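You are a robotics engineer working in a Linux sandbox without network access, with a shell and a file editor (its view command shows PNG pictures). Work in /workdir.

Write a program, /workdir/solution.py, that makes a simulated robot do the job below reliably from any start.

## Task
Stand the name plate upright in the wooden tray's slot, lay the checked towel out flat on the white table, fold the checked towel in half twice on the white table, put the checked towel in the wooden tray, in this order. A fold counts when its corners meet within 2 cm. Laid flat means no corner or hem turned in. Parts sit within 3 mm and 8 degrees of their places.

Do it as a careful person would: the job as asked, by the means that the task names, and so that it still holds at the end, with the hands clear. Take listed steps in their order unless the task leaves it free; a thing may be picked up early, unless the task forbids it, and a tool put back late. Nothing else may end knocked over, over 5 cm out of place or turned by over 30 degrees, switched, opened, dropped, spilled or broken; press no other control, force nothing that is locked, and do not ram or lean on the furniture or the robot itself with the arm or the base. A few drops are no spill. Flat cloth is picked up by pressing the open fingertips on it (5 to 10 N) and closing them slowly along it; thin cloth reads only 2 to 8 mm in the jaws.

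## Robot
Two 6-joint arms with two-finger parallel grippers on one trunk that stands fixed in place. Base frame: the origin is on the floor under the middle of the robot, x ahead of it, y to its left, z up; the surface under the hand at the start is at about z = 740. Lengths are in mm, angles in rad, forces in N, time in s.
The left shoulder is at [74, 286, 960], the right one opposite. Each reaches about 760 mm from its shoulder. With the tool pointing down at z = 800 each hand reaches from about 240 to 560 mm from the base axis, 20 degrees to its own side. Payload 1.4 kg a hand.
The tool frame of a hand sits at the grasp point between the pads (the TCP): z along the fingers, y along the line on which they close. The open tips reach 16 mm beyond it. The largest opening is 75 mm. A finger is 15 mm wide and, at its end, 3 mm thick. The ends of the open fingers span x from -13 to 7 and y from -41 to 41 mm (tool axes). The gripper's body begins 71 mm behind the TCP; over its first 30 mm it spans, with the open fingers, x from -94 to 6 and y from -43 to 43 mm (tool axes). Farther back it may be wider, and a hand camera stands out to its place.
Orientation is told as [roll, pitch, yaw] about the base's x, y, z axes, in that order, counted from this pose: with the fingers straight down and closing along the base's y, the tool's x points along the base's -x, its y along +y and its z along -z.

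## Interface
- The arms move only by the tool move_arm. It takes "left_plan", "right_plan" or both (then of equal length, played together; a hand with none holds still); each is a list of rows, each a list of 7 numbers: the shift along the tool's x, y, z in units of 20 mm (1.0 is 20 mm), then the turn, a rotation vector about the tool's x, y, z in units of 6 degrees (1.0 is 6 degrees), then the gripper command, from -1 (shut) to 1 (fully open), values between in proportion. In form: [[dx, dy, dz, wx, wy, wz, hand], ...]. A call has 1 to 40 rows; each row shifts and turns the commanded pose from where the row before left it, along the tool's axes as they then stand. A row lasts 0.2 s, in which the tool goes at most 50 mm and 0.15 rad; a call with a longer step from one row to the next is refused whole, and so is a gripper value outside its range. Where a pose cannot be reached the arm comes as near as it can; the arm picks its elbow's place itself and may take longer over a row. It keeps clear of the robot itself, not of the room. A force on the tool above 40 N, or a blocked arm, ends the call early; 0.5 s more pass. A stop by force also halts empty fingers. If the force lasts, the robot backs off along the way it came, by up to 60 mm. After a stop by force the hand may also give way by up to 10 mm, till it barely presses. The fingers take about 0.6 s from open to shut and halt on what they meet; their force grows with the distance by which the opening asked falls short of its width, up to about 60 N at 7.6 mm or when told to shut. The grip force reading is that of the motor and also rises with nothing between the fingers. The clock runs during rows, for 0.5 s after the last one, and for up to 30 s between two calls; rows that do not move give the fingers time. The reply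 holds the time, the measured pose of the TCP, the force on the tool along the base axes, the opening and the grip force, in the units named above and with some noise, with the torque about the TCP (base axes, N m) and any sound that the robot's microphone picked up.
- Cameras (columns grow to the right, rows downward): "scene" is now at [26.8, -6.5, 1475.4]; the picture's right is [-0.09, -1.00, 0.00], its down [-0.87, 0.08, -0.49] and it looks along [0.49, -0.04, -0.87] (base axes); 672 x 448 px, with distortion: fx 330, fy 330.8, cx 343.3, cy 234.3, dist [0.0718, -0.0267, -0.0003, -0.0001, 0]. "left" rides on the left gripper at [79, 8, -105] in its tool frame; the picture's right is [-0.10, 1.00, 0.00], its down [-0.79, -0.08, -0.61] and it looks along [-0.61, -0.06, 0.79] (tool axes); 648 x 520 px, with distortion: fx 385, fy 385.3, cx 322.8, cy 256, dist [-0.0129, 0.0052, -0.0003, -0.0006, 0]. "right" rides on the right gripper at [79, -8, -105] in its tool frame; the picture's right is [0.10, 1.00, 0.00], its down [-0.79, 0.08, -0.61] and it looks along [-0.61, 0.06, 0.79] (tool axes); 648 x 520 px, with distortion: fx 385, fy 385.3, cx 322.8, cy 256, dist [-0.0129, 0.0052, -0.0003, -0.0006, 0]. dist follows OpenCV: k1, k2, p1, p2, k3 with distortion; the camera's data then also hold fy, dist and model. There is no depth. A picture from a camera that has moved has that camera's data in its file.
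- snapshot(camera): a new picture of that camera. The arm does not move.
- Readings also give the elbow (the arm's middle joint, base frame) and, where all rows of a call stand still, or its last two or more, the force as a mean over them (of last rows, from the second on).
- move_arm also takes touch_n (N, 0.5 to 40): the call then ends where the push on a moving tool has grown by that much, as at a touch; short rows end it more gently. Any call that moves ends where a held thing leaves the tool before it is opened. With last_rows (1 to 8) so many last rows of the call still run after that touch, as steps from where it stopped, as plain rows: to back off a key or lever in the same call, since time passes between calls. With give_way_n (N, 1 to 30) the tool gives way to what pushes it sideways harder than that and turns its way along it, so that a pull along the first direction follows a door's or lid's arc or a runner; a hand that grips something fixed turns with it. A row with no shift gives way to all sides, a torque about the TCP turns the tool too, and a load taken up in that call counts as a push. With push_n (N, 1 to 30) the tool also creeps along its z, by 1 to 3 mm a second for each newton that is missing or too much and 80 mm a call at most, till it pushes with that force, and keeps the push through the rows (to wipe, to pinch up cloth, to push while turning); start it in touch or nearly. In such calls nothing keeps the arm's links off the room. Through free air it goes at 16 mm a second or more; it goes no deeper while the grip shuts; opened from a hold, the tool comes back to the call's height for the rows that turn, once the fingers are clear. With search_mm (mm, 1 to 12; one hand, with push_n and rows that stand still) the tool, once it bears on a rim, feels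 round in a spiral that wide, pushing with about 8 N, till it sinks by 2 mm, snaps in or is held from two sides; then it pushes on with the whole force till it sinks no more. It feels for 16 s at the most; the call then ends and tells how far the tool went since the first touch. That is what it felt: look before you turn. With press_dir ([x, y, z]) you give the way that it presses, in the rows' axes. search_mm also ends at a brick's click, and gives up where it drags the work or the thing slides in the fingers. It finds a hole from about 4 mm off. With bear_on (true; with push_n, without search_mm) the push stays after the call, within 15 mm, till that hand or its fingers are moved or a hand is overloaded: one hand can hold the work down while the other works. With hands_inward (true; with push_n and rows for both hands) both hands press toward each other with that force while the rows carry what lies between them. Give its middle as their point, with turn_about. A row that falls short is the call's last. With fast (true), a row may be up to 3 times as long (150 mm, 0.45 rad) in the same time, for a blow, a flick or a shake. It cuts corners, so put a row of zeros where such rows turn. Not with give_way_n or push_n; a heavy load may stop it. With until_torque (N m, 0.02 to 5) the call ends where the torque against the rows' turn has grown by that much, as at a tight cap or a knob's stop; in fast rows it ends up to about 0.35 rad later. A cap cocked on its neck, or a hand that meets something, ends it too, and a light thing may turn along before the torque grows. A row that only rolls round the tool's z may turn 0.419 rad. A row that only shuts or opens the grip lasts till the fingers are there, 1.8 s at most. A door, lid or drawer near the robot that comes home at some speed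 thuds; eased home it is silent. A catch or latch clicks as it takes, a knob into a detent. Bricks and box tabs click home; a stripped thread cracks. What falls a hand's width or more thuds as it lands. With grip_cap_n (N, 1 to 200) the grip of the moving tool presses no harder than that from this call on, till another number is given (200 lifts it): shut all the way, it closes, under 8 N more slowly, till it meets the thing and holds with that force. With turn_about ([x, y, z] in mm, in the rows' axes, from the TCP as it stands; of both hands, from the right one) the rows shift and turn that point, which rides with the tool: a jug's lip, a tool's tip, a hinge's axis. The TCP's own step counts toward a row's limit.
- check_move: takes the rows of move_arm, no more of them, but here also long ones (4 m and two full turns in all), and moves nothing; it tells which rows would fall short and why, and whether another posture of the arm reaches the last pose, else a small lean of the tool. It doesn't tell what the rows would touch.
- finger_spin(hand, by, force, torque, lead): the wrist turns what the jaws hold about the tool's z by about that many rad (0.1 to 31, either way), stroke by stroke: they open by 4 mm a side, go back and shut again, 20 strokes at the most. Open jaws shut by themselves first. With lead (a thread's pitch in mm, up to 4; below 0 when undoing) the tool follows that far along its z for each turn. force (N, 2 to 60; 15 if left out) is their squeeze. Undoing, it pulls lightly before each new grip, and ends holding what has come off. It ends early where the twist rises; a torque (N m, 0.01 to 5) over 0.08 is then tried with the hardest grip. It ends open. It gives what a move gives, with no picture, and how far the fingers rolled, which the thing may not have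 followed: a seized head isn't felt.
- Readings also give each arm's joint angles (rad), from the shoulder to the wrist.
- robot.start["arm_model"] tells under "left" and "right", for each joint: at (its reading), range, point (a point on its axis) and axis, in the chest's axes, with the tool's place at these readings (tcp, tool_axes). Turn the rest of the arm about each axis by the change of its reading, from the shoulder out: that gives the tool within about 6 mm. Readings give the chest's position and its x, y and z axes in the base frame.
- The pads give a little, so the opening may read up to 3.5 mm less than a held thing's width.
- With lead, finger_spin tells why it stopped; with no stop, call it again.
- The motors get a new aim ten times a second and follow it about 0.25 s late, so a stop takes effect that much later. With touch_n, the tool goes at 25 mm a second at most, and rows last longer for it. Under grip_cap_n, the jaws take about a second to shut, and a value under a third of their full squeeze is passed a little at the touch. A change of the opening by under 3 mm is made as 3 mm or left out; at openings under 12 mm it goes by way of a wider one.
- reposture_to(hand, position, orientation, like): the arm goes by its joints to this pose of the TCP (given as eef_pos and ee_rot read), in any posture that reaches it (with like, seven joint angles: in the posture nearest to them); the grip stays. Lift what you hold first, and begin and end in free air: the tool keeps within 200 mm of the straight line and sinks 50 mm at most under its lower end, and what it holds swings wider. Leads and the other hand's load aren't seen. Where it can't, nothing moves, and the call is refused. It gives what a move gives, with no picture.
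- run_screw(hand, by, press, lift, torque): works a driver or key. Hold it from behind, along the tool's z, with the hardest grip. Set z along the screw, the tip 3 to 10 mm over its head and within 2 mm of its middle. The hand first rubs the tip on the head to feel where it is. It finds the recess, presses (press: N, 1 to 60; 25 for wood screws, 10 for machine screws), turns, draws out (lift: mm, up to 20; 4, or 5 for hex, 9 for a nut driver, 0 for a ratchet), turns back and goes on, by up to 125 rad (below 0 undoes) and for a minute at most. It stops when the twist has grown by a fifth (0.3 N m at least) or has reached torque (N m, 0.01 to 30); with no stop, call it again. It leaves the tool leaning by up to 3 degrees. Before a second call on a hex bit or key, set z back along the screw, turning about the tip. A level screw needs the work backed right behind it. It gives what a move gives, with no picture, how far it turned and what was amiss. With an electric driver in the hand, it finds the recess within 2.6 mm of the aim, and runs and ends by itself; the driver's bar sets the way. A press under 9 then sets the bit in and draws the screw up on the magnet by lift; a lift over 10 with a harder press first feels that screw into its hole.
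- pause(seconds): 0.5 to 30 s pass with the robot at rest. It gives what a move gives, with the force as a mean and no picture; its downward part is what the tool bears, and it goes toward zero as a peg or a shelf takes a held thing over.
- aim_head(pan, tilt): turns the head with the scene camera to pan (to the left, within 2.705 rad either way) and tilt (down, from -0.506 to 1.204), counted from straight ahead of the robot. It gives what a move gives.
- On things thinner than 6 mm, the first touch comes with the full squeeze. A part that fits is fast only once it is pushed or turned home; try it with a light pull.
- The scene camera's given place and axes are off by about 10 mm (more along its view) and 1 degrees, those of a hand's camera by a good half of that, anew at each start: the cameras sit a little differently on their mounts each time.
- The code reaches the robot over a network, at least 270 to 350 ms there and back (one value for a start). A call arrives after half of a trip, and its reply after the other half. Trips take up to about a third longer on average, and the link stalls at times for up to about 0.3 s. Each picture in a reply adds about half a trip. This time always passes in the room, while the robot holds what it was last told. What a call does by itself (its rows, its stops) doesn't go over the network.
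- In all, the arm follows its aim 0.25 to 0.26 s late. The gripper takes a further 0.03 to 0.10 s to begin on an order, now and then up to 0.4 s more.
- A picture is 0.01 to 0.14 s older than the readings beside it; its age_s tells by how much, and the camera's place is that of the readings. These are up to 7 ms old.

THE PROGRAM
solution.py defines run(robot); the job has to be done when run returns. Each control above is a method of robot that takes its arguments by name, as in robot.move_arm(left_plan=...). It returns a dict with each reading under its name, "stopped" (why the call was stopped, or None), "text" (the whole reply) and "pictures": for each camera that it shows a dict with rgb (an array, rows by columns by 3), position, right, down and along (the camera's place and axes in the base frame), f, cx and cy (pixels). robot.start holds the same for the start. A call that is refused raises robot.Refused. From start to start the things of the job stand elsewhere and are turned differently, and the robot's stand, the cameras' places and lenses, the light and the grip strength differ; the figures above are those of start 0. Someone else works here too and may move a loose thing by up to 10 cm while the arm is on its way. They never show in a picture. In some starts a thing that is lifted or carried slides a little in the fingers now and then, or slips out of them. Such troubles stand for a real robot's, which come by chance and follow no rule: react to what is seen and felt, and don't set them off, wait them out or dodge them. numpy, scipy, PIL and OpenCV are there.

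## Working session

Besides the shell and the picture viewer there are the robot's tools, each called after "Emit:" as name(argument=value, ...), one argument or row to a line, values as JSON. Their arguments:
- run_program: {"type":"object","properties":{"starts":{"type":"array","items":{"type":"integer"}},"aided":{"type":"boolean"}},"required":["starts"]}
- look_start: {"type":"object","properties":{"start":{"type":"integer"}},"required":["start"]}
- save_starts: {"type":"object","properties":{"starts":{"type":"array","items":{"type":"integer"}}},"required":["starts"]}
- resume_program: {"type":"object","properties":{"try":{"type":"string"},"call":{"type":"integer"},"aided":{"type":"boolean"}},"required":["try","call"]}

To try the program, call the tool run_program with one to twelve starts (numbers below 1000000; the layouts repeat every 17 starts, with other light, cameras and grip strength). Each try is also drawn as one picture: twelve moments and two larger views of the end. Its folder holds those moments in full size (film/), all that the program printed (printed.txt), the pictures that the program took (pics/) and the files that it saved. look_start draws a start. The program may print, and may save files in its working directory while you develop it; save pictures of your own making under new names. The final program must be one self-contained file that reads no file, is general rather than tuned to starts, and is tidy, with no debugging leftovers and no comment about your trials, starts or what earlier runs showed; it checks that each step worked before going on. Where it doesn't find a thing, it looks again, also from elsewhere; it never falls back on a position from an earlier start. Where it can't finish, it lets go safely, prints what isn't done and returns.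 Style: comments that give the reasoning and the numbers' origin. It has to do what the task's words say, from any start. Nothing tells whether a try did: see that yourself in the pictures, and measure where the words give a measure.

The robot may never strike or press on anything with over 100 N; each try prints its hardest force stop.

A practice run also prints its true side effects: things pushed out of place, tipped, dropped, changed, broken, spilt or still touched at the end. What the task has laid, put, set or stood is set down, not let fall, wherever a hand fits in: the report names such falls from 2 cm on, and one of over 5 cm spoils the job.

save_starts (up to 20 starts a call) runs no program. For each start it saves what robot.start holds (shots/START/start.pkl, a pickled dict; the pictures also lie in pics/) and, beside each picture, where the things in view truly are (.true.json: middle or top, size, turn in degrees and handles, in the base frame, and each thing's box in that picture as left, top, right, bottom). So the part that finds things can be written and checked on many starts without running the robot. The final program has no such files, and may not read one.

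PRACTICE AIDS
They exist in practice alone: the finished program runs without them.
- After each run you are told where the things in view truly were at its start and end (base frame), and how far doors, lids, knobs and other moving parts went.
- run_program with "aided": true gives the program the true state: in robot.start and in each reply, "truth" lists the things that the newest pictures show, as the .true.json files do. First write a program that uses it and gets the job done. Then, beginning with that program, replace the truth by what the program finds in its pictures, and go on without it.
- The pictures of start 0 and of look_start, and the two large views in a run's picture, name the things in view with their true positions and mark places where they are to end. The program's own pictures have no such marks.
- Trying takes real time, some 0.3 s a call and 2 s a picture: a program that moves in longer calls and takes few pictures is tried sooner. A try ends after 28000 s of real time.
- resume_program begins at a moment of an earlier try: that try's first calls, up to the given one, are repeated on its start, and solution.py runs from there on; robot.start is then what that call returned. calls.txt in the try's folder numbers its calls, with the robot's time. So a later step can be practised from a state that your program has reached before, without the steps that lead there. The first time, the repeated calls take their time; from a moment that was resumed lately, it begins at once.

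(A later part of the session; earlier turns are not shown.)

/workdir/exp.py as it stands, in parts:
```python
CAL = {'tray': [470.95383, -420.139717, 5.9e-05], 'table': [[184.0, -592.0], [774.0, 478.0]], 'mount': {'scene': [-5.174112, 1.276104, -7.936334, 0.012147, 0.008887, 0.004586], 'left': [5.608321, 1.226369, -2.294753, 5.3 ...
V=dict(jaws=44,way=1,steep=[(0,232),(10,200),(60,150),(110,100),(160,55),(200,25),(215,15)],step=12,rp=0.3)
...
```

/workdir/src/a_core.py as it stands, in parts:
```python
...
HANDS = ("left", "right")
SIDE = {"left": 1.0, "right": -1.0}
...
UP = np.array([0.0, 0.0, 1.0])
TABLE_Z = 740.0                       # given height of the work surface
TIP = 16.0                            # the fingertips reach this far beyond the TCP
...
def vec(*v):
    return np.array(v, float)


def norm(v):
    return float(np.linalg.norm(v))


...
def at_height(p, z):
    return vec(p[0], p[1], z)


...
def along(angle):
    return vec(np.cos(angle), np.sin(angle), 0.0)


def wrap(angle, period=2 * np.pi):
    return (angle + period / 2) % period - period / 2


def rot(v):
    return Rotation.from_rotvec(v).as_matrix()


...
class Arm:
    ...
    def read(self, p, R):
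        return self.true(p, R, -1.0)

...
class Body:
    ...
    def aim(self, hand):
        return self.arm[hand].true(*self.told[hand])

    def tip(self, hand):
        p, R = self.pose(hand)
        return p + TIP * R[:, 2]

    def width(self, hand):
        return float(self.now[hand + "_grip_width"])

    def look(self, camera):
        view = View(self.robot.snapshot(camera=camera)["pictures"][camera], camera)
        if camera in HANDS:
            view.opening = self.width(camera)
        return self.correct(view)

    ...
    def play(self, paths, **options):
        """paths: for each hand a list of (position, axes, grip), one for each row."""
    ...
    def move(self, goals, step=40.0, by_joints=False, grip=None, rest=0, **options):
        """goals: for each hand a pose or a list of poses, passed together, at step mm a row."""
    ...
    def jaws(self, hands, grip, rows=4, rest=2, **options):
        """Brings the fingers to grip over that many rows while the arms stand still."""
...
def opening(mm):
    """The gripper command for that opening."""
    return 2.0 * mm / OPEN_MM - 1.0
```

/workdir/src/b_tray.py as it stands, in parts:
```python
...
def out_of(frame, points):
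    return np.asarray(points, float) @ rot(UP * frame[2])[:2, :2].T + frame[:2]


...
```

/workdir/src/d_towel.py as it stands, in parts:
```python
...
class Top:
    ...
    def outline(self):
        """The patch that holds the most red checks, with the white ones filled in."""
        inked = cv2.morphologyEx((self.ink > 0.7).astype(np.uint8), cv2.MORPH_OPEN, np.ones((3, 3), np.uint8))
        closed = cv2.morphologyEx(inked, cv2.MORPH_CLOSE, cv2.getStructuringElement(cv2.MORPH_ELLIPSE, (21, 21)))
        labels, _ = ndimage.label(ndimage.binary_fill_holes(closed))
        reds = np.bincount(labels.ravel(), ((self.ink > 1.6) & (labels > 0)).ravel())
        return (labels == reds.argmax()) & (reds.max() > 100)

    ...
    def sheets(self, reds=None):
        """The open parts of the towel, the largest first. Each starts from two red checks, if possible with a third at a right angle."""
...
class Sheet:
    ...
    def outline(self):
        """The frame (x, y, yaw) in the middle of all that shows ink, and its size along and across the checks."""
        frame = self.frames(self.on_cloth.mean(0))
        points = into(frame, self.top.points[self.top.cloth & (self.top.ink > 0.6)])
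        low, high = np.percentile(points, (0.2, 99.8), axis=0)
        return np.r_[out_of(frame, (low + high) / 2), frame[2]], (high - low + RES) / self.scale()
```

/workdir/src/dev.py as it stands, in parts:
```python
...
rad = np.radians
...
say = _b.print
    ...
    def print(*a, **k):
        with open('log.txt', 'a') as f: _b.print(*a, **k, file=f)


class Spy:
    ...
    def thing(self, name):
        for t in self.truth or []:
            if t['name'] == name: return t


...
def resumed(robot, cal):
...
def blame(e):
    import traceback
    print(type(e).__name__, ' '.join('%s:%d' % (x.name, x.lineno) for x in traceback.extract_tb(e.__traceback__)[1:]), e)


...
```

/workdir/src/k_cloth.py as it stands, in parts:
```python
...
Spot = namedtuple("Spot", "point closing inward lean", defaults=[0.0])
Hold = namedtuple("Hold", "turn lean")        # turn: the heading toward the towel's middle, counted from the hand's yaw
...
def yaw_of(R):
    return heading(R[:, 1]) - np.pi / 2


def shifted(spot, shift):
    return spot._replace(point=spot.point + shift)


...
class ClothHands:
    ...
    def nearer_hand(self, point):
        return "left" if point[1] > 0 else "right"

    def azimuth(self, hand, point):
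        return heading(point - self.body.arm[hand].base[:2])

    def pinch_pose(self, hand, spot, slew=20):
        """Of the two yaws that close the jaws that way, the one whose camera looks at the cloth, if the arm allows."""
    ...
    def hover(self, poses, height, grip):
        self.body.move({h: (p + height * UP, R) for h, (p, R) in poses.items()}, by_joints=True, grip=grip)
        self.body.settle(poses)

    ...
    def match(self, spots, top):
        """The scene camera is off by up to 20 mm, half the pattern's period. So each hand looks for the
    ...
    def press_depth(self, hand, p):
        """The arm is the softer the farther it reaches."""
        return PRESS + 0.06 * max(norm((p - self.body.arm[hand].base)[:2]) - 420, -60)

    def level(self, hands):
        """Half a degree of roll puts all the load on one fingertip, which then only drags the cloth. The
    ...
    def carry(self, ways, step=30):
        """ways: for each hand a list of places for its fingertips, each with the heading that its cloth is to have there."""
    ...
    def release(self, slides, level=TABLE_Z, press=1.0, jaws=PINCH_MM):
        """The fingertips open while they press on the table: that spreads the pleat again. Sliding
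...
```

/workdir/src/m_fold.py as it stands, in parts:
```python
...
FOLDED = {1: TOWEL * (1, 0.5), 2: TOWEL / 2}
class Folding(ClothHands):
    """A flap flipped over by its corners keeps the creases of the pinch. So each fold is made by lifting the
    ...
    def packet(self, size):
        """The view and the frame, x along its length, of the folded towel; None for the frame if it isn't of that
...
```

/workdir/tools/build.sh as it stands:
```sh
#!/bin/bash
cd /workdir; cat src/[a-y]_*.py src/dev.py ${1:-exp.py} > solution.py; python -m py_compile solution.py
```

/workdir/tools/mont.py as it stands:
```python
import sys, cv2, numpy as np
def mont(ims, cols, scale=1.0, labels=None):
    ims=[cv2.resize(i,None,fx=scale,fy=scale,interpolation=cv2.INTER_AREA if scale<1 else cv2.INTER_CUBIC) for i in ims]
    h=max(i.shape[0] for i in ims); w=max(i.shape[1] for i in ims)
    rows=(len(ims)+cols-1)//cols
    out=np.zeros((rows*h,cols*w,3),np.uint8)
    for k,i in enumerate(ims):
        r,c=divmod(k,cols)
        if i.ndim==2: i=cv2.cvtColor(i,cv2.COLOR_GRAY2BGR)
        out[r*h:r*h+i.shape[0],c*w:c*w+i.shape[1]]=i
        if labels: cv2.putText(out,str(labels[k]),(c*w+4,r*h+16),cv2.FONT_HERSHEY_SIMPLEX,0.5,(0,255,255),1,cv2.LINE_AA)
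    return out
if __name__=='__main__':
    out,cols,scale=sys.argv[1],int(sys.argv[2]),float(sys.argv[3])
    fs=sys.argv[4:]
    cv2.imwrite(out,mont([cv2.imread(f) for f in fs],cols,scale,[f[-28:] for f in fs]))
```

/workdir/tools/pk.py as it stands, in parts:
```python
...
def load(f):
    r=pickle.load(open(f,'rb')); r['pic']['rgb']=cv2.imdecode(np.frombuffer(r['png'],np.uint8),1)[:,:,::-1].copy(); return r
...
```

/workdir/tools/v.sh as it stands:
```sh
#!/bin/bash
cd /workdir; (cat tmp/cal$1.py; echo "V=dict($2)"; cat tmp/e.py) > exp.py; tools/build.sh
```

```bash
cd /workdir; cat src/j_job.py; cat tmp/cal57_5.py; cat tools/embed.py
```

```text
# ---------------------------------------------------------------- the robot at the table

PRESS = 16.0               # the soft arm turns this overtravel into the 5 to 10 N that a pinch needs
HEAD_TILT = 1.05           # with the head straight, the scene camera then sees the whole table


class Station:
    """The robot with calibrated cameras, and where the tray stands."""

    def __init__(self, robot):
        self.robot, self.body = robot, Body(robot)
        self.tray = self.table = self.near = self.surveyed = None

    def park(self, hands=HANDS):
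        """Beside the table's near corners the arms hide nothing from the scene camera."""
        goals = {h: (vec(250, SIDE[h] * 520, 980), tool_down(SIDE[h] * np.pi / 4)) for h in hands}
        goals = {h: goal for h, goal in goals.items() if norm(self.body.aim(h)[0] - goal[0]) > 15}
        if goals:
            self.body.move(goals, step=45, by_joints=True)
            self.body.settle(goals)

    def hand_view(self, hand, tip, yaw, lean=0.0):
        pose = self.body.arm[hand].reach(tip, np.radians(yaw), np.radians(lean))
        if pose is None:
            return None
        self.body.move({hand: pose}, step=45, by_joints=True, grip=1.0)
        return self.body.look(hand)

    def head_view(self, pan=0.0):
        self.robot.aim_head(pan=float(pan), tilt=HEAD_TILT)
        return self.body.look("scene")

    def find_tray(self):
        """With the head straight first, then turned to either side."""
        for pan in (0.0, -0.6, 0.6, -0.3):
            view = self.head_view(pan)
            tray = tray_pose(view)
            if tray is not None:
                return tray, view
        raise Trouble("the wooden tray is not to be seen")

    def survey(self):
        """Shows the tray to all three cameras and calibrates them on it. Turning the head brings the
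        tray to the part of the scene picture where the towel will be."""
        self.park()
        for _ in range(3):
            tray, first = self.find_tray()
            x, y, side = tray[0], tray[1], np.sign(tray[1])
            self.near = "left" if side > 0 else "right"
            far = OTHER[self.near]
            views = [first] + [self.head_view(heading(tray) + side * turn) for turn in (-0.1, 0.45)]
            self.robot.aim_head(pan=0.0, tilt=HEAD_TILT)
            views += [self.hand_view(far, vec(min(x - 110, 380), side * min(abs(y) - 340, 40), 880), 0),   # for the fingertips
                      self.hand_view(far, vec(min(x - 130, 370), side * min(abs(y) - 170, 130), 1020), side * 50, 10),
                      self.hand_view(far, vec(min(x - 20, 450), side * min(abs(y) - 220, 130), 980), side * 90, 15)]
            self.park([far])
            views += [self.hand_view(self.near, vec(x - 110, y - side * 300, 880), -side * 10),
                      self.hand_view(self.near, vec(x - 80, y - side * 50, 930), side * 90),
                      self.hand_view(self.near, vec(x - 130, y, 840), 0, -15),
                      self.hand_view(self.near, vec(x - 130, y, 950), 0)]
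            self.park([self.near])
            if norm((self.find_tray()[0] - tray) * (1, 1, 150)) > 5:
                continue                                    # it was moved meanwhile
            self.surveyed = [view for view in views if view is not None], tray
            self.tray, agreeing = calibrate(self.body, *self.surveyed)
            if len(agreeing) >= 6 and len(set(agreeing)) == 3:
                self.table = find_table(self.body.correct(first), self.tray)
                return
        raise Trouble("the cameras do not agree on the tray")

    def look_at_table(self, holding=()):
        """The table from above, with the free hands out of the way. The tray may have been moved."""
        self.park([hand for hand in HANDS if hand not in holding])
        view = self.body.look("scene")
        tray = None if holding else tray_pose(view)
        if tray is not None:
            self.tray = tray
        return Top(view, self.table, self.tray)

    def feel_table(self):
        """A pinch needs both fingertips level within a degree, which the cameras alone don't give. So
        each hand bears on the bare table with one fingertip and then the other, in two directions."""
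        body, touches = self.body, []
        for hand in HANDS:
            base = body.arm[hand].base[:2]
            for _ in range(3):
                spots = self.look_at_table().bare(70)
                spots = spots[(np.linalg.norm(spots - base, axis=1) < 450) & (spots[:, 0] > 280)]
                if not len(spots):
                    break
                spot = spots[np.linalg.norm(spots - vec(420, SIDE[hand] * 150), axis=1).argmin()]
                felt = []
                for yaw in (0.0, -SIDE[hand] * np.pi / 2):
                    for side in (-1, 1):
                        R = tool_down(yaw, 0.0, side * np.radians(-5))
                        p = at_height(spot, TABLE_Z) - TIP * R[:, 2]
                        if side < 0:
                            body.move({hand: (p + 45 * UP, R)}, by_joints=True, grip=1.0)
                        body.move({hand: [(p + 12 * UP, R)] * (side < 0) + [(p - PRESS * UP, R)]}, step=9, rest=2)
                        felt.append((hand, side, body.reading(hand)))
                    body.move({hand: (p + 60 * UP, R)}, step=20)
                if np.linalg.norm(self.look_at_table().bare(50) - spot, axis=1).min() < 5:    # and it still is bare
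                    touches += felt
                    break
        calibrate(body, *self.surveyed, touches)

    def clear(self, hand, poses, grip):
        """Whether the arm passes these poses without meeting a limit or the robot's stand."""
        if min(self.body.arm[hand].margin(*pose) for pose in poses) < 0.1:
            return False
        rows, (p0, R0) = [], self.body.told[hand]
        for p, R in (self.body.arm[hand].read(*pose) for pose in poses):
            rows.append([float(v) for v in np.r_[R0.T @ (p - p0) / ROW_MM, rotvec(R0.T @ R) / ROW_RAD, grip]])
            p0, R0 = p, R
        return "fall short" not in self.robot.check_move(**{hand + "_plan": rows})["text"]


# ---------------------------------------------------------------- step 1: the name plate

SURE = 0.55                # the lettering scores 0.7 to 0.9, other things under 0.4
PAD = vec(-3, 0, 8)        # the middle of the pads' last 16 mm, tool axes
PLATE_GRIP = vec(0, 0, 16)     # 12 mm under the top edge: the fingertips stay above the slot's box
SPARE = vec(3, 0, 0)           # room for the last corrections


class PlateWork:
    """The plate is held by its two narrow edges: so the hand gets to it even under the stand's
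    overhang, and its camera sees the plate's foot and the slot together."""

    def __init__(self, station):
        self.station, self.body, self.hand = station, station.body, station.near

    def run(self):
        plate = None
        for _ in range(5):
            held, plate = self.pick_up(plate or self.search()), None
            if held is None:
                continue
            if abs(held[1][0, 2]) > np.sin(np.radians(19)):
                plate = self.stand_down(held)       # the camera sees it edge-on: take it anew in the open
            elif self.insert(held):
                return
        raise Trouble("the name plate does not stand in its slot")

    def search(self):
        """Looks along the strip before the tray, then along the rest of the table."""
        x, y, side = self.station.tray[0], self.station.tray[1], SIDE[self.hand]
        for back, aside in ((110, 110), (110, 20), (110, -70), (150, 60), (150, -30), (60, 200), (150, 200),
                            (110, -160), (0, 110), (0, 200), (110, 300), (0, 300), (110, 400), (0, 400)):
            view = self.station.hand_view(self.hand, vec(max(x - back, 270), y - side * aside, 865), side * 90)
            score, plate = (0, None) if view is None else Lettering(view).find()
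            if score > SURE:
                facing_ahead = self.body.arm[self.hand].reach(self.body.tip(self.hand) + 10 * UP, 0.0, -0.2)
                self.body.move({self.hand: facing_ahead}, by_joints=True)
                return plate
        raise Trouble("the name plate is not to be seen")

    def pose_at(self, plate, lean, away, up):
        """The grasp pose with that lean (degrees), shifted away from the robot and up; None if the
        arm can't get there."""
        yaw = wrap(heading(plate[1][:, 1]) - self.station.tray[2], np.pi) + self.station.tray[2]
        R = tool_down(yaw, np.radians(lean))
        p = plate[0] + plate[1] @ PLATE_GRIP - R @ PAD + vec(away, 0, up)
        way = [p + vec(50, 0, 30), p - 30 * R[:, 2] - SPARE, p - SPARE]
        return (p, R) if self.station.clear(self.hand, [(point, R) for point in way], 1.0) else None

    def look_closely(self, plate):
        """From the robot's side or, where the stand is in the way, from behind."""
        for option in ((-15, 10, 37), (-39, 64, 30), (0, 0, 38)):
            pose = self.pose_at(plate, *option)
            if pose is not None:
                way = [(pose[0] + (40, 0, 20), pose[1])] if norm(self.body.aim(self.hand)[0] - pose[0]) > 70 else []
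                self.body.move({self.hand: way + [pose]}, step=30, by_joints=True, rest=1)
                score, seen = Lettering(self.body.look(self.hand)).find()
                print("hover %.2f" % score, seen and seen[0] - plate[0])
                if score > SURE:
                    return seen
        return None

    def shift(self, by, **options):
        p, R = self.body.aim(self.hand)
        self.body.move({self.hand: (p + by, R)}, **options)

    def pick_up(self, plate):
        """Returns the plate's pose in tool axes, or None if it isn't in the hand."""
        body, hand = self.body, self.hand
        for _ in range(3):                          # till two looks agree: the plate may be moved meanwhile
            before, plate = plate, self.look_closely(plate)
            if plate is None:
                self.shift(vec(40, 0, 25))
                return None
            if norm(plate[0] - before[0]) < 10:
                break
        # Leaning the hand away from the robot, and taking the plate lower, keeps it clear of the stand.
        options = (-15, 0, 0), (-15, 4, 0), (-33, 0, -8), (-39, 4, -16), (-5, 0, 0), (10, 0, 0)
        poses = (self.pose_at(plate, *option) for option in options)
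        p, R = next((pose for pose in poses if pose is not None), (None, None))
        if p is None:
            raise Trouble("the name plate is out of reach")
        body.approach(hand, (p, R), -R[:, 2], (36, 27, 0))
        body.jaws([hand], opening(2 * PLATE_HALF[0] - 10), rows=8)
        body.jaws([hand], -1.0, rows=1, rest=1)
        p, R = body.pose(hand)
        held = R.T @ (plate[0] - p) * (1, 0, 1), R.T @ plate[1]
        if not self.holding():
            body.jaws([hand], 1.0)
        self.shift(-42 * R[:, 2], step=12)
        if not self.holding():
            self.shift(vec(40, 0, 20))
            return None
        return held

    def holding(self):
        return abs(self.body.width(self.hand) - 2 * PLATE_HALF[0] + 1.5) < 4

    def carry_pose(self, held, foot, yaw):
        """The hand's pose that holds the plate upright across yaw, with its foot's middle at foot."""
        across = heading((self.body.pose(self.hand)[1] @ held[1])[:, 1])
        R = rot(UP * (across + wrap(yaw - across, np.pi) - np.pi / 2)) @ held[1].T
        return foot + PLATE_HALF[2] * UP - R @ held[0], R

    def let_go(self):
        """Stops pressing, opens, and draws the fingers out along their length."""
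        (p, R), (aim, _) = self.body.pose(self.hand), self.body.aim(self.hand)
        self.shift((p - aim) * (1, 1, 0.7))
        self.body.jaws([self.hand], 1.0)
        self.shift(-45 * R[:, 2], step=15)

    def stand_down(self, held):
        """Stands the plate on the table in front of the slot and returns its pose."""
        tray = self.station.tray
        foot = np.r_[out_of(tray, (BOX_X - 38, 0)), TABLE_Z]
        goal = self.carry_pose(held, foot, tray[2])
        self.body.move({self.hand: (goal[0] + 38 * UP, goal[1])}, step=15)
        self.body.approach(self.hand, goal, UP, (12, 6, -7))
        self.let_go()
        return standing_plate(*foot[:2], tray[2] - np.pi / 2)

    def sight(self, held):
        """Holds the plate just behind the slot, where one picture shows both: the camera's errors then
        cancel. Returns the plate's pose in the hand and the slot's, or None for the slot."""
        body, hand, tray = self.body, self.hand, self.station.tray
        mouth = np.r_[out_of(tray, (BOX_X, 0)), BOX_Z]
        for behind in (36, 44):
            body.move({hand: self.carry_pose(held, mouth + behind * along(tray[2]) + 14 * UP, tray[2])}, step=20, rest=1)
            view = body.look(hand)
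            p, R = view.tool
            plate, slot = find_held_plate(view, (p + R @ held[0], R @ held[1])), find_slot(view, tray)
            print("slot", slot and (slot[0] - mouth, np.degrees(slot[1] - tray[2]).round(1)), "plate", plate and (R.T @ (plate[0] - p) - held[0], np.degrees(rotvec(held[1].T @ R.T @ plate[1]))))
            if plate is not None:
                held = R.T @ (plate[0] - p), R.T @ plate[1]
                if slot is not None:
                    break
        return held, slot

    def enter(self, held, slot):
        """Lowers the plate into the slot; True if it is in. From 9 mm on it can't topple any more,
        and pulling it out askew could lift the light tray."""
        body, hand = self.body, self.hand
        goal = self.carry_pose(held, *slot)
        body.move({hand: (goal[0] + 17 * UP, goal[1])}, step=12)
        body.approach(hand, goal, UP, (12, 8, 4))
        print("off", body.pose(hand)[0] - goal[0])

        def depth():
            return goal[0][2] - body.pose(hand)[0][2]

        # The soft arm turns 8 mm of overtravel into about 4 N: light enough to slide the foot about on the rim.
        self.shift(-12 * UP, step=3, rest=1)
        p, R = body.aim(hand)
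        print("depth %.1f" % depth())
        for aside in (0, 3.5, -3.5):
            if depth() < 4:
                sweep = [(p + rot(UP * slot[1]) @ vec(ahead, aside, 0), R) for ahead in (-5, 5, 0)]
                body.move({hand: sweep}, step=1.2, rest=1)
                print("sweep %.1f" % depth())
        if depth() >= 4:
            self.shift(-(SLOT_DEPTH - 2) * UP, step=4, rest=1)
        print("in %.1f" % depth())
        return depth() > 9

    def insert(self, held):
        body, hand = self.body, self.hand
        for _ in range(5):
            held, slot = self.sight(held)
            if not self.holding():
                return False
            if slot is None:                          # the tray has been moved
                self.shift(80 * UP)
                self.station.park([hand])
                self.station.tray = self.station.find_tray()[0]
                body.move({hand: self.carry_pose(held, at_height(self.station.tray, 880) - (110, 0, 0),
                                                 self.station.tray[2])}, by_joints=True)
            elif self.enter(held, slot):
                self.let_go()
                return self.seated(slot)
            else:
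                body.move({hand: self.carry_pose(held, slot[0] + 16 * UP, slot[1])}, step=8)
        raise Trouble("the name plate does not go into the slot")

    def seated(self, slot):
        """The lettering must show where it is when the plate stands on the slot's floor."""
        def pose_of(x, y, yaw):
            return vec(x, y, slot[0][2] - SLOT_DEPTH + PLATE_HALF[2]), rot(UP * yaw)

        lettering = Lettering(self.body.look(self.hand))
        score, plate = lettering.refine(pose_of, np.r_[slot[0][:2], slot[1] - np.pi / 2])
        print("seated %.2f" % score, plate[0] - slot[0])
        return score > SURE and norm((plate[0] - slot[0])[:2]) < 6
CAL = {'tray': [470.95383, -420.139717, 5.9e-05], 'table': [[184.0, -592.0], [774.0, 478.0]], 'mount': {'scene': [-5.174112, 1.276104, -7.936334, 0.012147, 0.008887, 0.004586], 'left': [5.608321, 1.226369, -2.294753, 5.3e-05, -0.00836, -0.004813], 'right': [-0.159121, -1.249999, -0.712735, -0.004183, 0.001761, -0.001017]}, 'error': {'left': [0.003282, -0.001238, -0.000891, 0.000281, 0.014219, 0.010861], 'right': [0.005673, -0.006524, 0.003487, -0.019399, 0.016856, 0.02409]}, 'seat': {'left': ([78.206486, 7.505403, -104.85001], [[-0.097325, -0.786862, -0.609407], [0.995253, -0.076701, -0.059911], [0.000399, -0.612345, 0.790591]]), 'right': ([78.728486, -8.120744, -105.576082], [[0.095925, -0.787028, -0.609414], [0.995388, 0.075464, 0.059222], [-0.000621, -0.612284, 0.790638]])}}
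"""embed.py run start : CAL literal for resumed runs"""
import sys; sys.path.insert(0,'/workdir/tools')
from off import *
run,i=sys.argv[1],int(sys.argv[2]); t,m,e,table=pickle.load(open(f'runs/{run}_start{i}/cal.pkl','rb'))[:4]; b=body(i)
L=lambda a: np.round(np.array(a,float),6).tolist()
print('CAL =',dict(tray=L(t),table=L(table),mount={c:L(v) for c,v in m.items()},error={c:L(v) for c,v in e.items()},seat={h:(L(p),L(R)) for h,(p,R) in b.seat.items()}))
```

```bash
cd /workdir; cat tools/cs.py; cat tools/pk.py; python - <<'E'
import pickle,glob
f=sorted(glob.glob('runs/063*/s*_scene.pkl'))[-1]; r=pickle.load(open(f,'rb'))
for t in r['truth']:
    if 'towel' in t['name']: print(t)
E
ls runs | tail -12
```

```text
"""cs.py runs...: true corners at every picture, relative to their mean"""
import sys,glob; sys.path.insert(0,'/workdir/tools')
from pk import load,thing
import numpy as np
for run in sys.argv[1:]:
    for f in sorted(glob.glob(f'runs/{run}*/s*.pkl')):
        r=load(f); t=thing(r,'checked towel')
        if t:
            c=np.array(t['own_corners']); s=r['state']; h=r['cam'] if r['cam']!='scene' else 'left'
            print(f[5:8],f[-14:-4].strip('/'),'  '.join('%4d,%4d,%3d'%(q[0],q[1],q[2]-741) for q in c),np.round(s[h+'_eef_pos']),s[h+'_grip_width'])
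import sys,pickle,glob,cv2,numpy as np
sys.path.insert(0,'/workdir/tools')
from mont import mont
def load(f):
    r=pickle.load(open(f,'rb')); r['pic']['rgb']=cv2.imdecode(np.frombuffer(r['png'],np.uint8),1)[:,:,::-1].copy(); return r
def thing(r,name):
    for t in r['truth'] or []:
        if t['name']==name: return t
if __name__=='__main__':
    out,cols,scale=sys.argv[1],int(sys.argv[2]),float(sys.argv[3]); fs=sys.argv[4:]
    cv2.imwrite(out,mont([load(f)['pic']['rgb'][:,:,::-1].copy() for f in fs],cols,scale,[f[5:][-34:-4] for f in fs]))
{'name': 'checked towel', 'centre': [423.0, 39.0, 744.0], 'corners': [[488.0, 161.0, 741.0], [349.0, 147.0, 741.0], [348.0, -69.0, 755.0], [502.0, -67.0, 751.0]], 'top_z': 764.0, 'own_corners': [[500.0, 148.0, 741.0], [488.0, 161.0, 741.0], [493.0, 137.0, 745.0], [489.0, 139.0, 748.0]], 'lies_open': 0.27}
057_start6
057_start7
057_start8
057_start9
058_start5
059_start5
060_start5
061_start5
062_start5
063_start5
064_start5
065_start5
```

```bash
cd /workdir; cat > tmp/e.py <<'E'
def G(b,tag,cam='scene'):
    b.look(cam); t=b.robot.thing('checked towel'); c=np.array(t['own_corners'])
    say(tag,b.robot.n,' '.join('%d,%d,%d'%(*(q[:2]-c[:,:2].mean(0)),q[2]-741) for q in c),'max %d'%max(norm(a-q) for a in c for q in c),'top',t['top_z']-741,c[:,:2].mean(0).round(),'w',[b.width(h) for h in HANDS])
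def run(robot):
    r,s=resumed(robot,CAL); f=Folding(s); b=s.body
    JAWS=V.get('jaws',44); OFF=V.get('off',8.8); AHEAD=V.get('ahead',0); out=[]; W=V.get('way',-1)
    try:
        top,frame=f.packet(FOLDED[1])
        hand, ahead = f.nearer_hand(frame), wrap(frame[2] + np.pi / 2, np.pi)
        point=frame[:2]+(-W*OFF*along(ahead+np.pi/2)+AHEAD*along(ahead))[:2]+V.get('shift',(-2,-2))
        spot=Spot(point, frame[2], ahead)
        p,R=pose=f.pinch_pose(hand,spot,30)
        f.hover({hand:pose},25,opening(JAWS))
        d=V.get('press',f.press_depth(hand,p))
        b.move({hand:[(p+12*UP,R),(p-d*UP,R)]},step=9,rest=1); f.level([hand])
        b.jaws([hand],-1.0,rows=V.get('rows',int(JAWS/8)))
        b.jaws([hand],-1.0,rows=1,rest=1); out.append(b.width(hand))
        f.holds[hand]=Hold(ahead-yaw_of(R),0.0); point=p[:2]
        x=420; height=TABLE_Z+232; y0=(-20 if W>0 else 220)
        way=[np.r_[x,y0+W*a,TABLE_Z+z] for a,z in V['steep']]
        f.carry({hand:[(at_height(point,height+15),ahead),(way[0]+15*UP,0.0)]},step=20); b.now=r.pause(seconds=1.0); G(b,'hang')
        f.carry({hand: [(tip, 0.0) for tip in way[:3]]}, step=V.get('step',12)); G(b,'early',hand)
        f.carry({hand: [(tip, 0.0) for tip in way[3:]]}, step=V.get('step',12)); G(b,'down',hand)
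        b.jaws([hand],opening(24),rows=3); p,R=b.aim(hand); b.move({hand:(p+50*UP,R)},step=15); f.holds={}; G(b,'free',hand)
        f.packet(FOLDED[2]); G(b,'end')
    except Exception as e: blame(e); say(repr(e))
    say(V,out,open('log.txt').read().split('\n')[-2])
E
tools/v.sh 57_5 "steep=[(0,232),(45,195),(75,160),(215,16)]"
```

```text
(no output)
```

Emit:
resume_program(
  try="057_start5",
  call=152,
  aided=true,
)

```text
start 5: the program ran to its end; ended at 380 s after 20 calls; force stops 0; side effects: none; picture: runs/066_start5/film.png
truly, at the start (base frame, mm): name plate middle [238.0, -357.0, 768.0], turned -58.0 degrees; checked towel middle [447.0, 238.0, 759.0], its own corners [[408.0, 245.0, 741.0], [339.0, 164.0, 770.0], [445.0, 144.0, 741.0], [608.0, 287.0, 741.0]], 30% lying open; white table top [480.0, -55.0, 740.0], turned -90.0 degrees; linen tray top [470.0, -420.0, 746.0], turned -90.0 degrees; wooden tray middle [461.0, -420.0, 755.0], turned -90.0 degrees
truly, at the end (base frame, mm): name plate middle [238.0, -357.0, 768.0], turned -58.0 degrees; checked towel middle [416.0, 94.0, 745.0], its own corners [[503.0, 183.0, 741.0], [486.0, 216.0, 741.0], [490.0, 187.0, 744.0], [488.0, 189.0, 748.0]], 27% lying open; white table top [480.0, -55.0, 740.0], turned -90.0 degrees; linen tray top [470.0, -420.0, 746.0], turned -90.0 degrees; wooden tray middle [461.0, -420.0, 755.0], turned -90.0 degrees
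hang 10 5,-38,45 3,-16,38 0,20,69 -8,34,73 max 79 top 271.0 [506. 216.] w [3.5, 52.3]
early 12 3,-36,0 0,26,0 0,2,7 -2,8,13 max 63 top 182.0 [485. 193.] w [3.5, 52.3]
down 14 11,-10,0 -5,22,0 -1,-6,3 -3,-5,7 max 37 top 37.0 [492. 194.] w [3.5, 52.3]
free 17 11,-10,0 -5,22,0 -1,-6,3 -3,-4,7 max 37 top 20.0 [492. 194.] w [24.2, 52.3]
end 20 11,-10,0 -5,22,0 -1,-6,3 -3,-4,7 max 37 top 20.0 [492. 194.] w [24.2, 52.3]
{'steep': [(0, 232), (45, 195), (75, 160), (215, 16)]} [3.5] #19 t379 FOLD [422.  96.] 91.0 [229. 168.] 20 true 85,-81,0 118,-65,0 89,-68,3 91,-66,7 gaps [37, 4, 17, 29, 13, 27]
```

```bash
cd /workdir; python tools/pk.py tmp/a.png 3 0.8 runs/066_start5/s*.pkl
```

```text
(no output)
```

View /workdir/tmp/a.png

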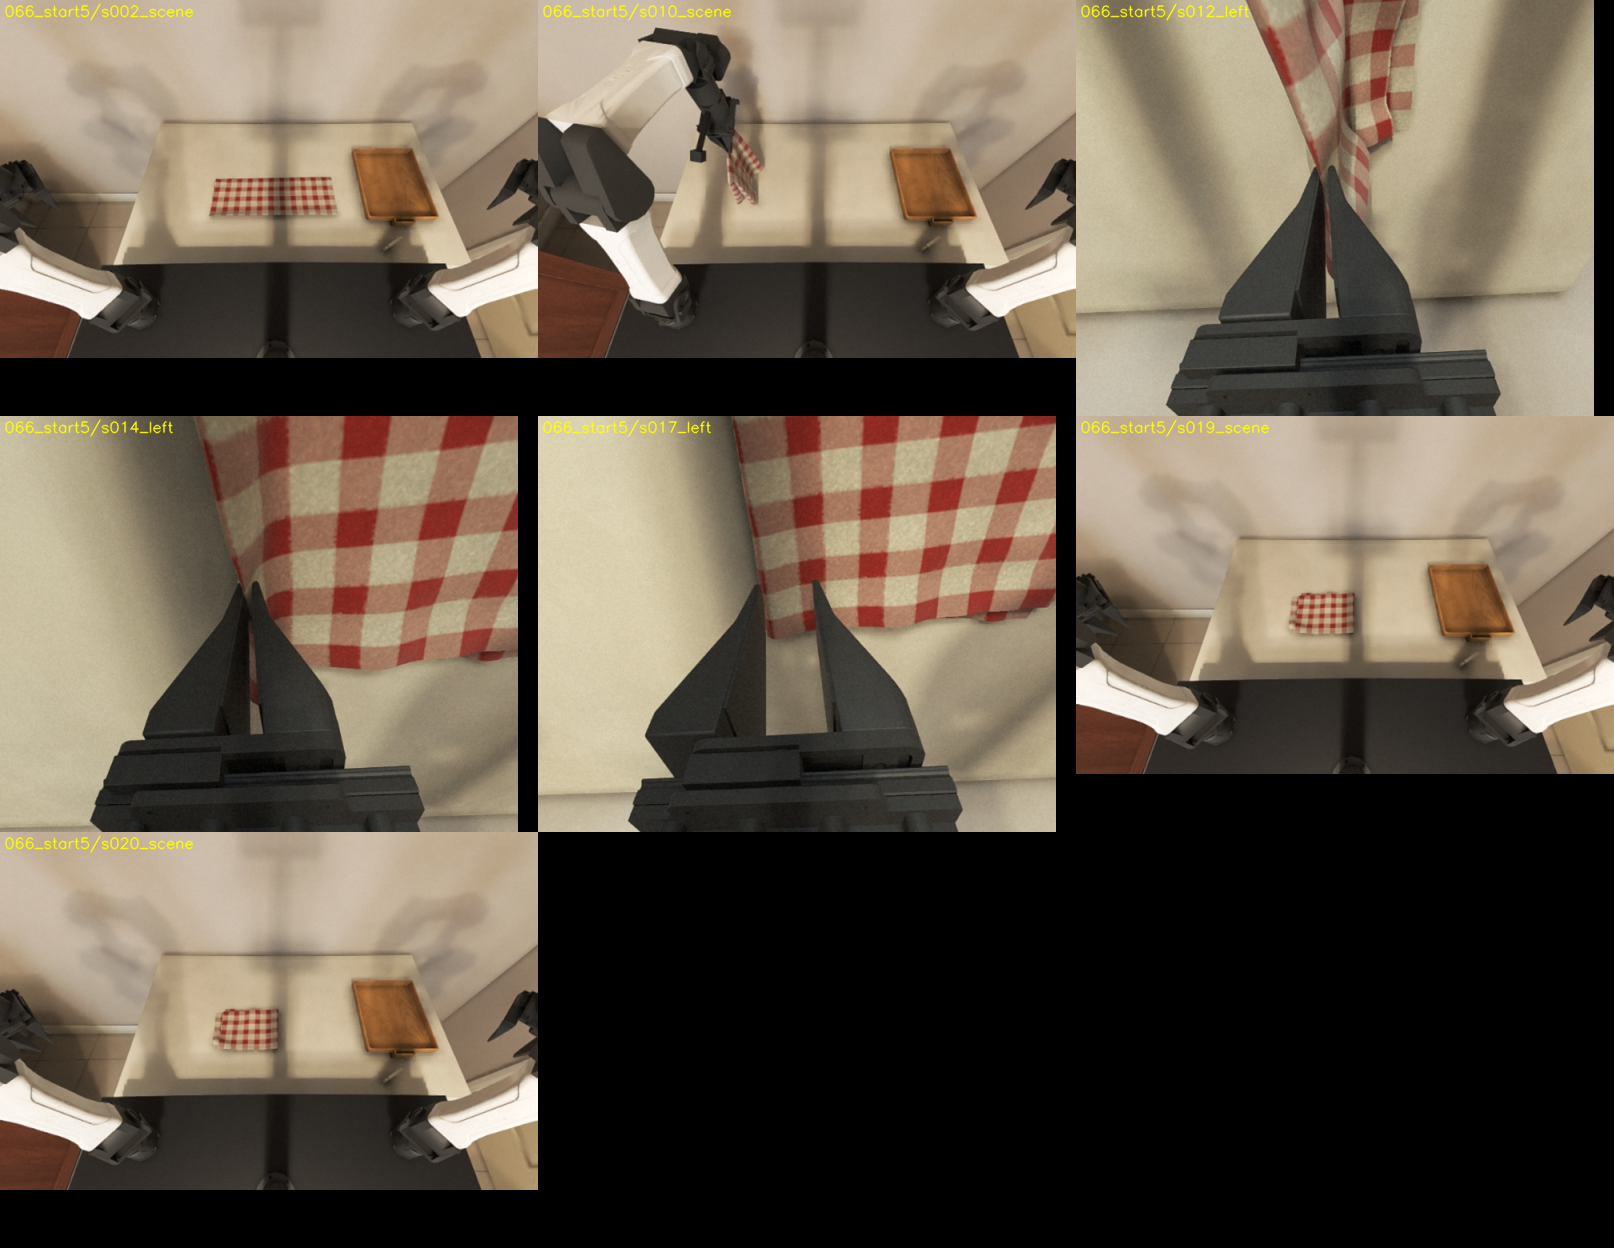

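```bash
cd /workdir
cp tmp/e.py tmp/eP.py; python - <<'E'
s=open('/workdir/tmp/e.py').read()
head=s[:s.index('def run')]
open('/workdir/tmp/e.py','w').write(head+'''def run(robot):
    r,s=resumed(robot,CAL); f=Folding(s); b=s.body
    JAWS=V.get('jaws',44); out=[]
    try:
        top,frame=f.packet(FOLDED[1])
        hand, ahead = 'left', wrap(frame[2] + np.pi / 2, np.pi); IN=V.get('inset',35)
        point=frame[:2]+((218-IN)*along(ahead+np.pi/2)+V.get('ahead',0)*along(ahead))[:2]
        spot=Spot(point, frame[2], ahead)
        spot=shifted(spot,f.match({hand:spot},top)[0][hand]); point=spot.point
        p,R=pose=f.pinch_pose(hand,spot,30)
        f.hover({hand:pose},25,opening(JAWS))
        d=V.get('press',f.press_depth(hand,p))
        b.move({hand:[(p+12*UP,R),(p-d*UP,R)]},step=9,rest=1); f.level([hand]); G(b,'pressed',hand)
        b.jaws([hand],-1.0,rows=V.get('rows',int(JAWS/8)))
        b.jaws([hand],-1.0,rows=1,rest=1); out.append(b.width(hand)); G(b,'shut',hand)
        f.holds[hand]=Hold(ahead-yaw_of(R),0.0)
        x=420; L=440-IN-17; Y=V.get('y',200); T=TABLE_Z
        f.carry({hand:[(at_height(point,T+60),ahead),(vec(x,60,T+330),0.0),(vec(x,Y,T+L+25),0.0)]},step=30); b.now=r.pause(seconds=1.0); G(b,'hang')
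        way=[vec(x,Y-a,T+z) for a,z in V.get('down',[(60,L-25),(290,L-215)])]
        f.carry({hand: [(tip, 0.0) for tip in way]}, step=20); G(b,'half'); 
        t=b.robot.thing('checked towel'); c=np.array(t['own_corners']); low=c[np.argsort(c[:,2])[:2]].mean(0); say('low',low,b.tip(hand))
        end=vec(low[0]-80,low[1]-V.get('short',20),T+22); start=way[-1]
        arc=[vec(start[0]+(end[0]-start[0])*k,start[1]+(end[1]-start[1])*np.sin(k*np.pi/2)**V.get('e',1.0),end[2]+(start[2]-end[2])*np.cos(k*np.pi/2)**V.get('g',1.3)) for k in np.linspace(0,0.999,8)[1:]]
        f.carry({hand: [(tip, 0.0) for tip in arc]}, step=15); G(b,'over',hand); G(b,'over')
        f.release({hand: vec(0,V.get('slide',JAWS / 2), 0)}, jaws=JAWS,press=V.get('rp',1.0)); G(b,'free',hand)
        f.packet(FOLDED[2])
    except Exception as e: blame(e); say(repr(e))
    say(V,out,open('log.txt').read().split('\\n')[-2])
''')
E
tools/v.sh 57_5 "jaws=44"
```

```text
(no output)
```

Emit:
resume_program(
  try="057_start5",
  call=152,
  aided=true,
)

```text
start 5: the program ran to its end; ended at 392 s after 28 calls; force stops 0; side effects: none; picture: runs/067_start5/film.png
truly, at the start (base frame, mm): name plate middle [238.0, -357.0, 768.0], turned -58.0 degrees; checked towel middle [447.0, 238.0, 759.0], its own corners [[408.0, 245.0, 741.0], [339.0, 164.0, 770.0], [445.0, 144.0, 741.0], [608.0, 287.0, 741.0]], 30% lying open; white table top [480.0, -55.0, 740.0], turned -90.0 degrees; linen tray top [470.0, -420.0, 746.0], turned -90.0 degrees; wooden tray middle [461.0, -420.0, 755.0], turned -90.0 degrees
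truly, at the end (base frame, mm): name plate middle [238.0, -357.0, 768.0], turned -58.0 degrees; checked towel middle [423.0, 56.0, 752.0], its own corners [[450.0, 202.0, 741.0], [484.0, 177.0, 741.0], [428.0, -16.0, 746.0], [439.0, 95.0, 742.0]], 26% lying open; white table top [480.0, -55.0, 740.0], turned -90.0 degrees; linen tray top [470.0, -420.0, 746.0], turned -90.0 degrees; wooden tray middle [461.0, -420.0, 755.0], turned -90.0 degrees
pressed 11 5,-216,1 2,-215,0 -6,218,0 0,213,2 max 435 top 14.0 [495.   4.] w [43.7, 52.3]
shut 14 7,-212,1 4,-211,0 -8,217,0 -3,206,11 max 430 top 18.0 [492.  10.] w [2.3, 52.3]
hang 17 -29,44,34 23,-41,1 -17,-12,195 24,8,408 max 410 top 435.0 [450. 215.] w [2.3, 52.3]
half 19 -17,127,6 14,106,0 -20,-76,1 24,-158,168 max 331 top 197.0 [460.  66.] w [2.3, 52.3]
low [456.5  81.5 741.5] [423.  -87.7 919.7]
over 21 -1,82,6 30,61,0 -13,-134,3 -16,-9,10 max 217 top 54.0 [444. 112.] w [2.3, 52.3]
over 22 -1,82,6 30,61,0 -13,-134,3 -16,-9,10 max 217 top 54.0 [444. 112.] w [2.3, 52.3]
free 26 0,87,0 33,62,0 -22,-130,5 -11,-19,1 max 219 top 49.0 [450. 114.] w [51.9, 52.3]
{'jaws': 44} [2.3] #28 t392 FOLD [444.  71.] 62.0 [272. 182.] 9 true 118,56,0 112,14,0 -84,-26,5 19,16,1 gaps [42, 111, 107, 201, 219, 93]
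```

```bash
cd /workdir; python tools/pk.py tmp/a.png 4 0.62 runs/067_start5/s*.pkl
```

```text
(no output)
```

```bash
cd /workdir; for r in 055 056 058 059 060 061 062; do for d in runs/${r}_*; do echo "== $d"; cat $d/printed.txt | cut -c1-260 | head -30; grep -E "^#[0-9]+ [lr] " $d/log.txt | head -20; done; done; python -c "import mujoco" 2>&1
```

```text
== runs/055_start4
l -150 0 mm 44 press 30 rows 5 F 16 w 7.5 2.0
l -55 0 mm 60 press 16 rows 6 F 9 w 9.0 8.7
r 55 0 mm 75 press 16 rows 7 F 5 w 3.5 3.5
r 150 0 mm 60 press 30 rows 6 F 10 w 3.2 3.2
l -110 45 mm 75 press 30 rows 7 F 13 w 4.6 4.3
l -110 -45 mm 44 press 16 rows 2 F 11 w 4.9 4.6
l 0 45 mm 44 press 16 rows 14 F 6 w 3.5 3.5
l 0 -45 mm 60 press 24 rows 12 F 14 w 3.5 3.5
r 110 45 mm 75 press 24 rows 3 F 10 w 6.4 6.1
r 110 -45 mm 60 press 24 rows 6 F 12 w 8.7 8.4
== runs/056_start4
#12 l 426,103 y0 w3.2 c1 d187 r0.4 M-0.08 z2 F8
#31 r 343,15 y90 w3.8 c1 d154 r-3.0 M-0.23 z2 F10
== runs/058_start5
48 46.8 1.5 [423.8  -1.3 742.7]
36 35.5 0.8 [424.   -1.3 742.8]
24 24.2 1.7 [424.1  -1.7 742.7]
14 13.7 0.8 [423.9  -2.9 745.2]
0 8.2 15.6 [424.9  -3.7 745.8]
16 8.2
60 8.2
130 8.2
== runs/059_start5
#2 t340 FOLD [426.   4.] 90.0 [434. 158.] 44 true -217,-72,1 -216,-69,0 217,-63,0 212,-69,2 gaps [3, 8, 430, 434, 435, 429]
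   offset [-4. -2.] 0.98 240
   offset [-2. -2.] 0.98 70
  settle l 9 0.8
   level l -0.30
   level l -0.15
   level l 0.16
#14 l 424,10 y0 w8.6 c3 d198 r0.5 M0.16 z2 F10
#28 t390 FOLD [467.  38.] 13.0 [259. 187.] 19 true 63,-56,0 21,-92,0 142,20,0 52,-78,11 gaps [55, 134, 26, 165, 110, 35]

#14 l 424,10 y0 w8.6 c3 d198 r0.5 M0.16 z2 F10
== runs/060_start5
(array([574.5, -74.7, 780.3]), array([[ 0.5, -0.9,  0. ],
       [-0.8, -0.5,  0.3],
       [-0.2, -0.2, -1. ]]))
45 44.1 1.1 [428.8   8.1 742.6]
30 30.4 0.5 [429.1   8.1 742.5]
18 17.6 0.0 [429.5   8.3 742.5]
10 12.1 18.3 [429.7   8.2 742.6]
0 8.6 51.7 [429.7   8.3 742.5]
16 8.6 49.4
50 8.6 48.7
100 8.6 49.8
== runs/061_start5
{'jaws': 44} [3.5, 3.5, 3.5] #21 t382 FOLD [446.   5.] 2.0 [233. 169.] 24 true 94,-83,0 110,-71,0 86,-71,3 90,-66,7 gaps [19, 7, 19, 24, 15, 21]
== runs/062_start5
{'jaws': 67, 'regrip': [(26, 18, -4), (26, -36, -4)]} [8.2, 3.1, 3.1, 3.1] #27 t396 FOLD [450.  15.] -2.0 [233. 160.] 24 true 81,-76,1 121,-46,0 92,-63,0 91,-71,3 gaps [49, 8, 10, 33, 17, 39]
```

```bash
cd /workdir
cp tmp/e.py tmp/eJ.py; python - <<'E'
s=open('/workdir/tmp/e.py').read()
head=s[:s.index('def run')]
open('/workdir/tmp/e.py','w').write(head+'''def edge_grip(f,hand,top,hem,outw,bite,gap=7,thick=3,asym=1.0,press=None,match=True,lean=0.0):
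    b=f.body; o=along(outw); J=bite+gap
    spot=Spot(hem+((gap-J/2)*o)[:2],outw,f.azimuth(hand,hem)-SIDE[hand]*0.3,lean)
    if match: spot=shifted(spot,f.match({hand:spot},top)[0][hand])
    p,R=f.pinch_pose(hand,spot,30); tip=p+TIP*R[:,2]
    R=rot(np.arctan2(thick,J+3)*np.cross(UP,o))@R; p=tip+thick/2*UP-TIP*R[:,2]
    f.hover({hand:(p,R)},25,opening(J))
    d=press or f.press_depth(hand,p)
    b.move({hand:[(p+12*UP,R),(p-d*UP,R)]},step=9,rest=1); f.level([hand]); b.look(hand)
    q,R=b.aim(hand); n=int(J/6)
    b.play({hand:[(q-asym*min(k/n,1)*J/2*o,R,opening(J*max(1-k/n,0))) for k in range(1,n+4)]})
    w=b.width(hand); b.look(hand)
    f.holds[hand]=Hold(0.0,0.0)
    return p-asym*J/2*o,R,w
def run(robot):
    r,s=resumed(robot,CAL); f=Folding(s); b=s.body
    try:
        for hand,u,v,turn,kw in V['tests']:
            top=f.look(); frame,seen=top.sheets()[0].outline(); frame[2]=wrap(frame[2],np.pi/2)
            p,R,w=edge_grip(f,hand,top,out_of(frame,(v,u)),frame[2]+rad(turn),**kw)
            b.move({hand:(p+70*UP,R)},step=14,rest=1); say(hand,u,v,kw,w,b.width(hand)); G(b,'up',hand)
            b.move({hand:(p+5*UP,R)},step=14); b.jaws([hand],opening(50)); b.move({hand:(p+30*UP,R)},step=14); f.holds={}; G(b,'free',hand)
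    except Exception as e: blame(e); say(repr(e))
''')
E
tools/v.sh 57_5 "tests=[('left',217,0,90,dict(bite=40)),('right',-217,0,-90,dict(bite=24))]"
```

```text
(no output)
```

Emit:
resume_program(
  try="057_start5",
  call=152,
  aided=true,
)

```text
start 5: the program ran to its end; ended at 396 s after 36 calls; force stops 0; side effects: none; picture: runs/068_start5/film.png
truly, at the start (base frame, mm): name plate middle [238.0, -357.0, 768.0], turned -58.0 degrees; checked towel middle [447.0, 238.0, 759.0], its own corners [[408.0, 245.0, 741.0], [339.0, 164.0, 770.0], [445.0, 144.0, 741.0], [608.0, 287.0, 741.0]], 30% lying open; white table top [480.0, -55.0, 740.0], turned -90.0 degrees; linen tray top [470.0, -420.0, 746.0], turned -90.0 degrees; wooden tray middle [461.0, -420.0, 755.0], turned -90.0 degrees
truly, at the end (base frame, mm): name plate middle [238.0, -357.0, 768.0], turned -58.0 degrees; checked towel middle [421.0, 6.0, 743.0], its own corners [[495.0, -182.0, 773.0], [491.0, -212.0, 741.0], [488.0, 226.0, 741.0], [496.0, 221.0, 741.0]], 49% lying open; white table top [480.0, -55.0, 740.0], turned -90.0 degrees; linen tray top [470.0, -420.0, 746.0], turned -90.0 degrees; wooden tray middle [461.0, -420.0, 755.0], turned -90.0 degrees
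left 217 0 {'bite': 40} 7.0 7.0
up 14 11,-207,1 7,-206,0 -13,205,63 -5,208,73 max 421 top 87.0 [488.   2.] w [7.0, 52.3]
free 18 6,-218,1 2,-217,0 -8,220,0 0,216,0 max 439 top 18.0 [493.  14.] w [49.9, 52.3]
right -217 0 {'bite': 24} 7.8 2.0
up 32 2,-202,72 0,-203,69 -5,205,0 2,200,0 max 414 top 74.0 [493.  20.] w [49.9, 2.0]
free 36 2,-195,32 -1,-225,0 -4,212,0 3,207,0 max 438 top 32.0 [492.  13.] w [49.9, 50.3]
```

```bash
cd /workdir; python tools/pk.py tmp/a.png 4 0.62 runs/068_start5/s*.pkl; cat runs/068_start5/log.txt
```

```text
   offset [-6.  0.] 0.98 240
   offset [-4.  0.] 0.98 70
   level l -0.11
   level l -0.05
   offset [ 0. -2.] 0.98 240
   offset [2. 0.] 0.98 70
   level r 0.11
   level r 0.05
```

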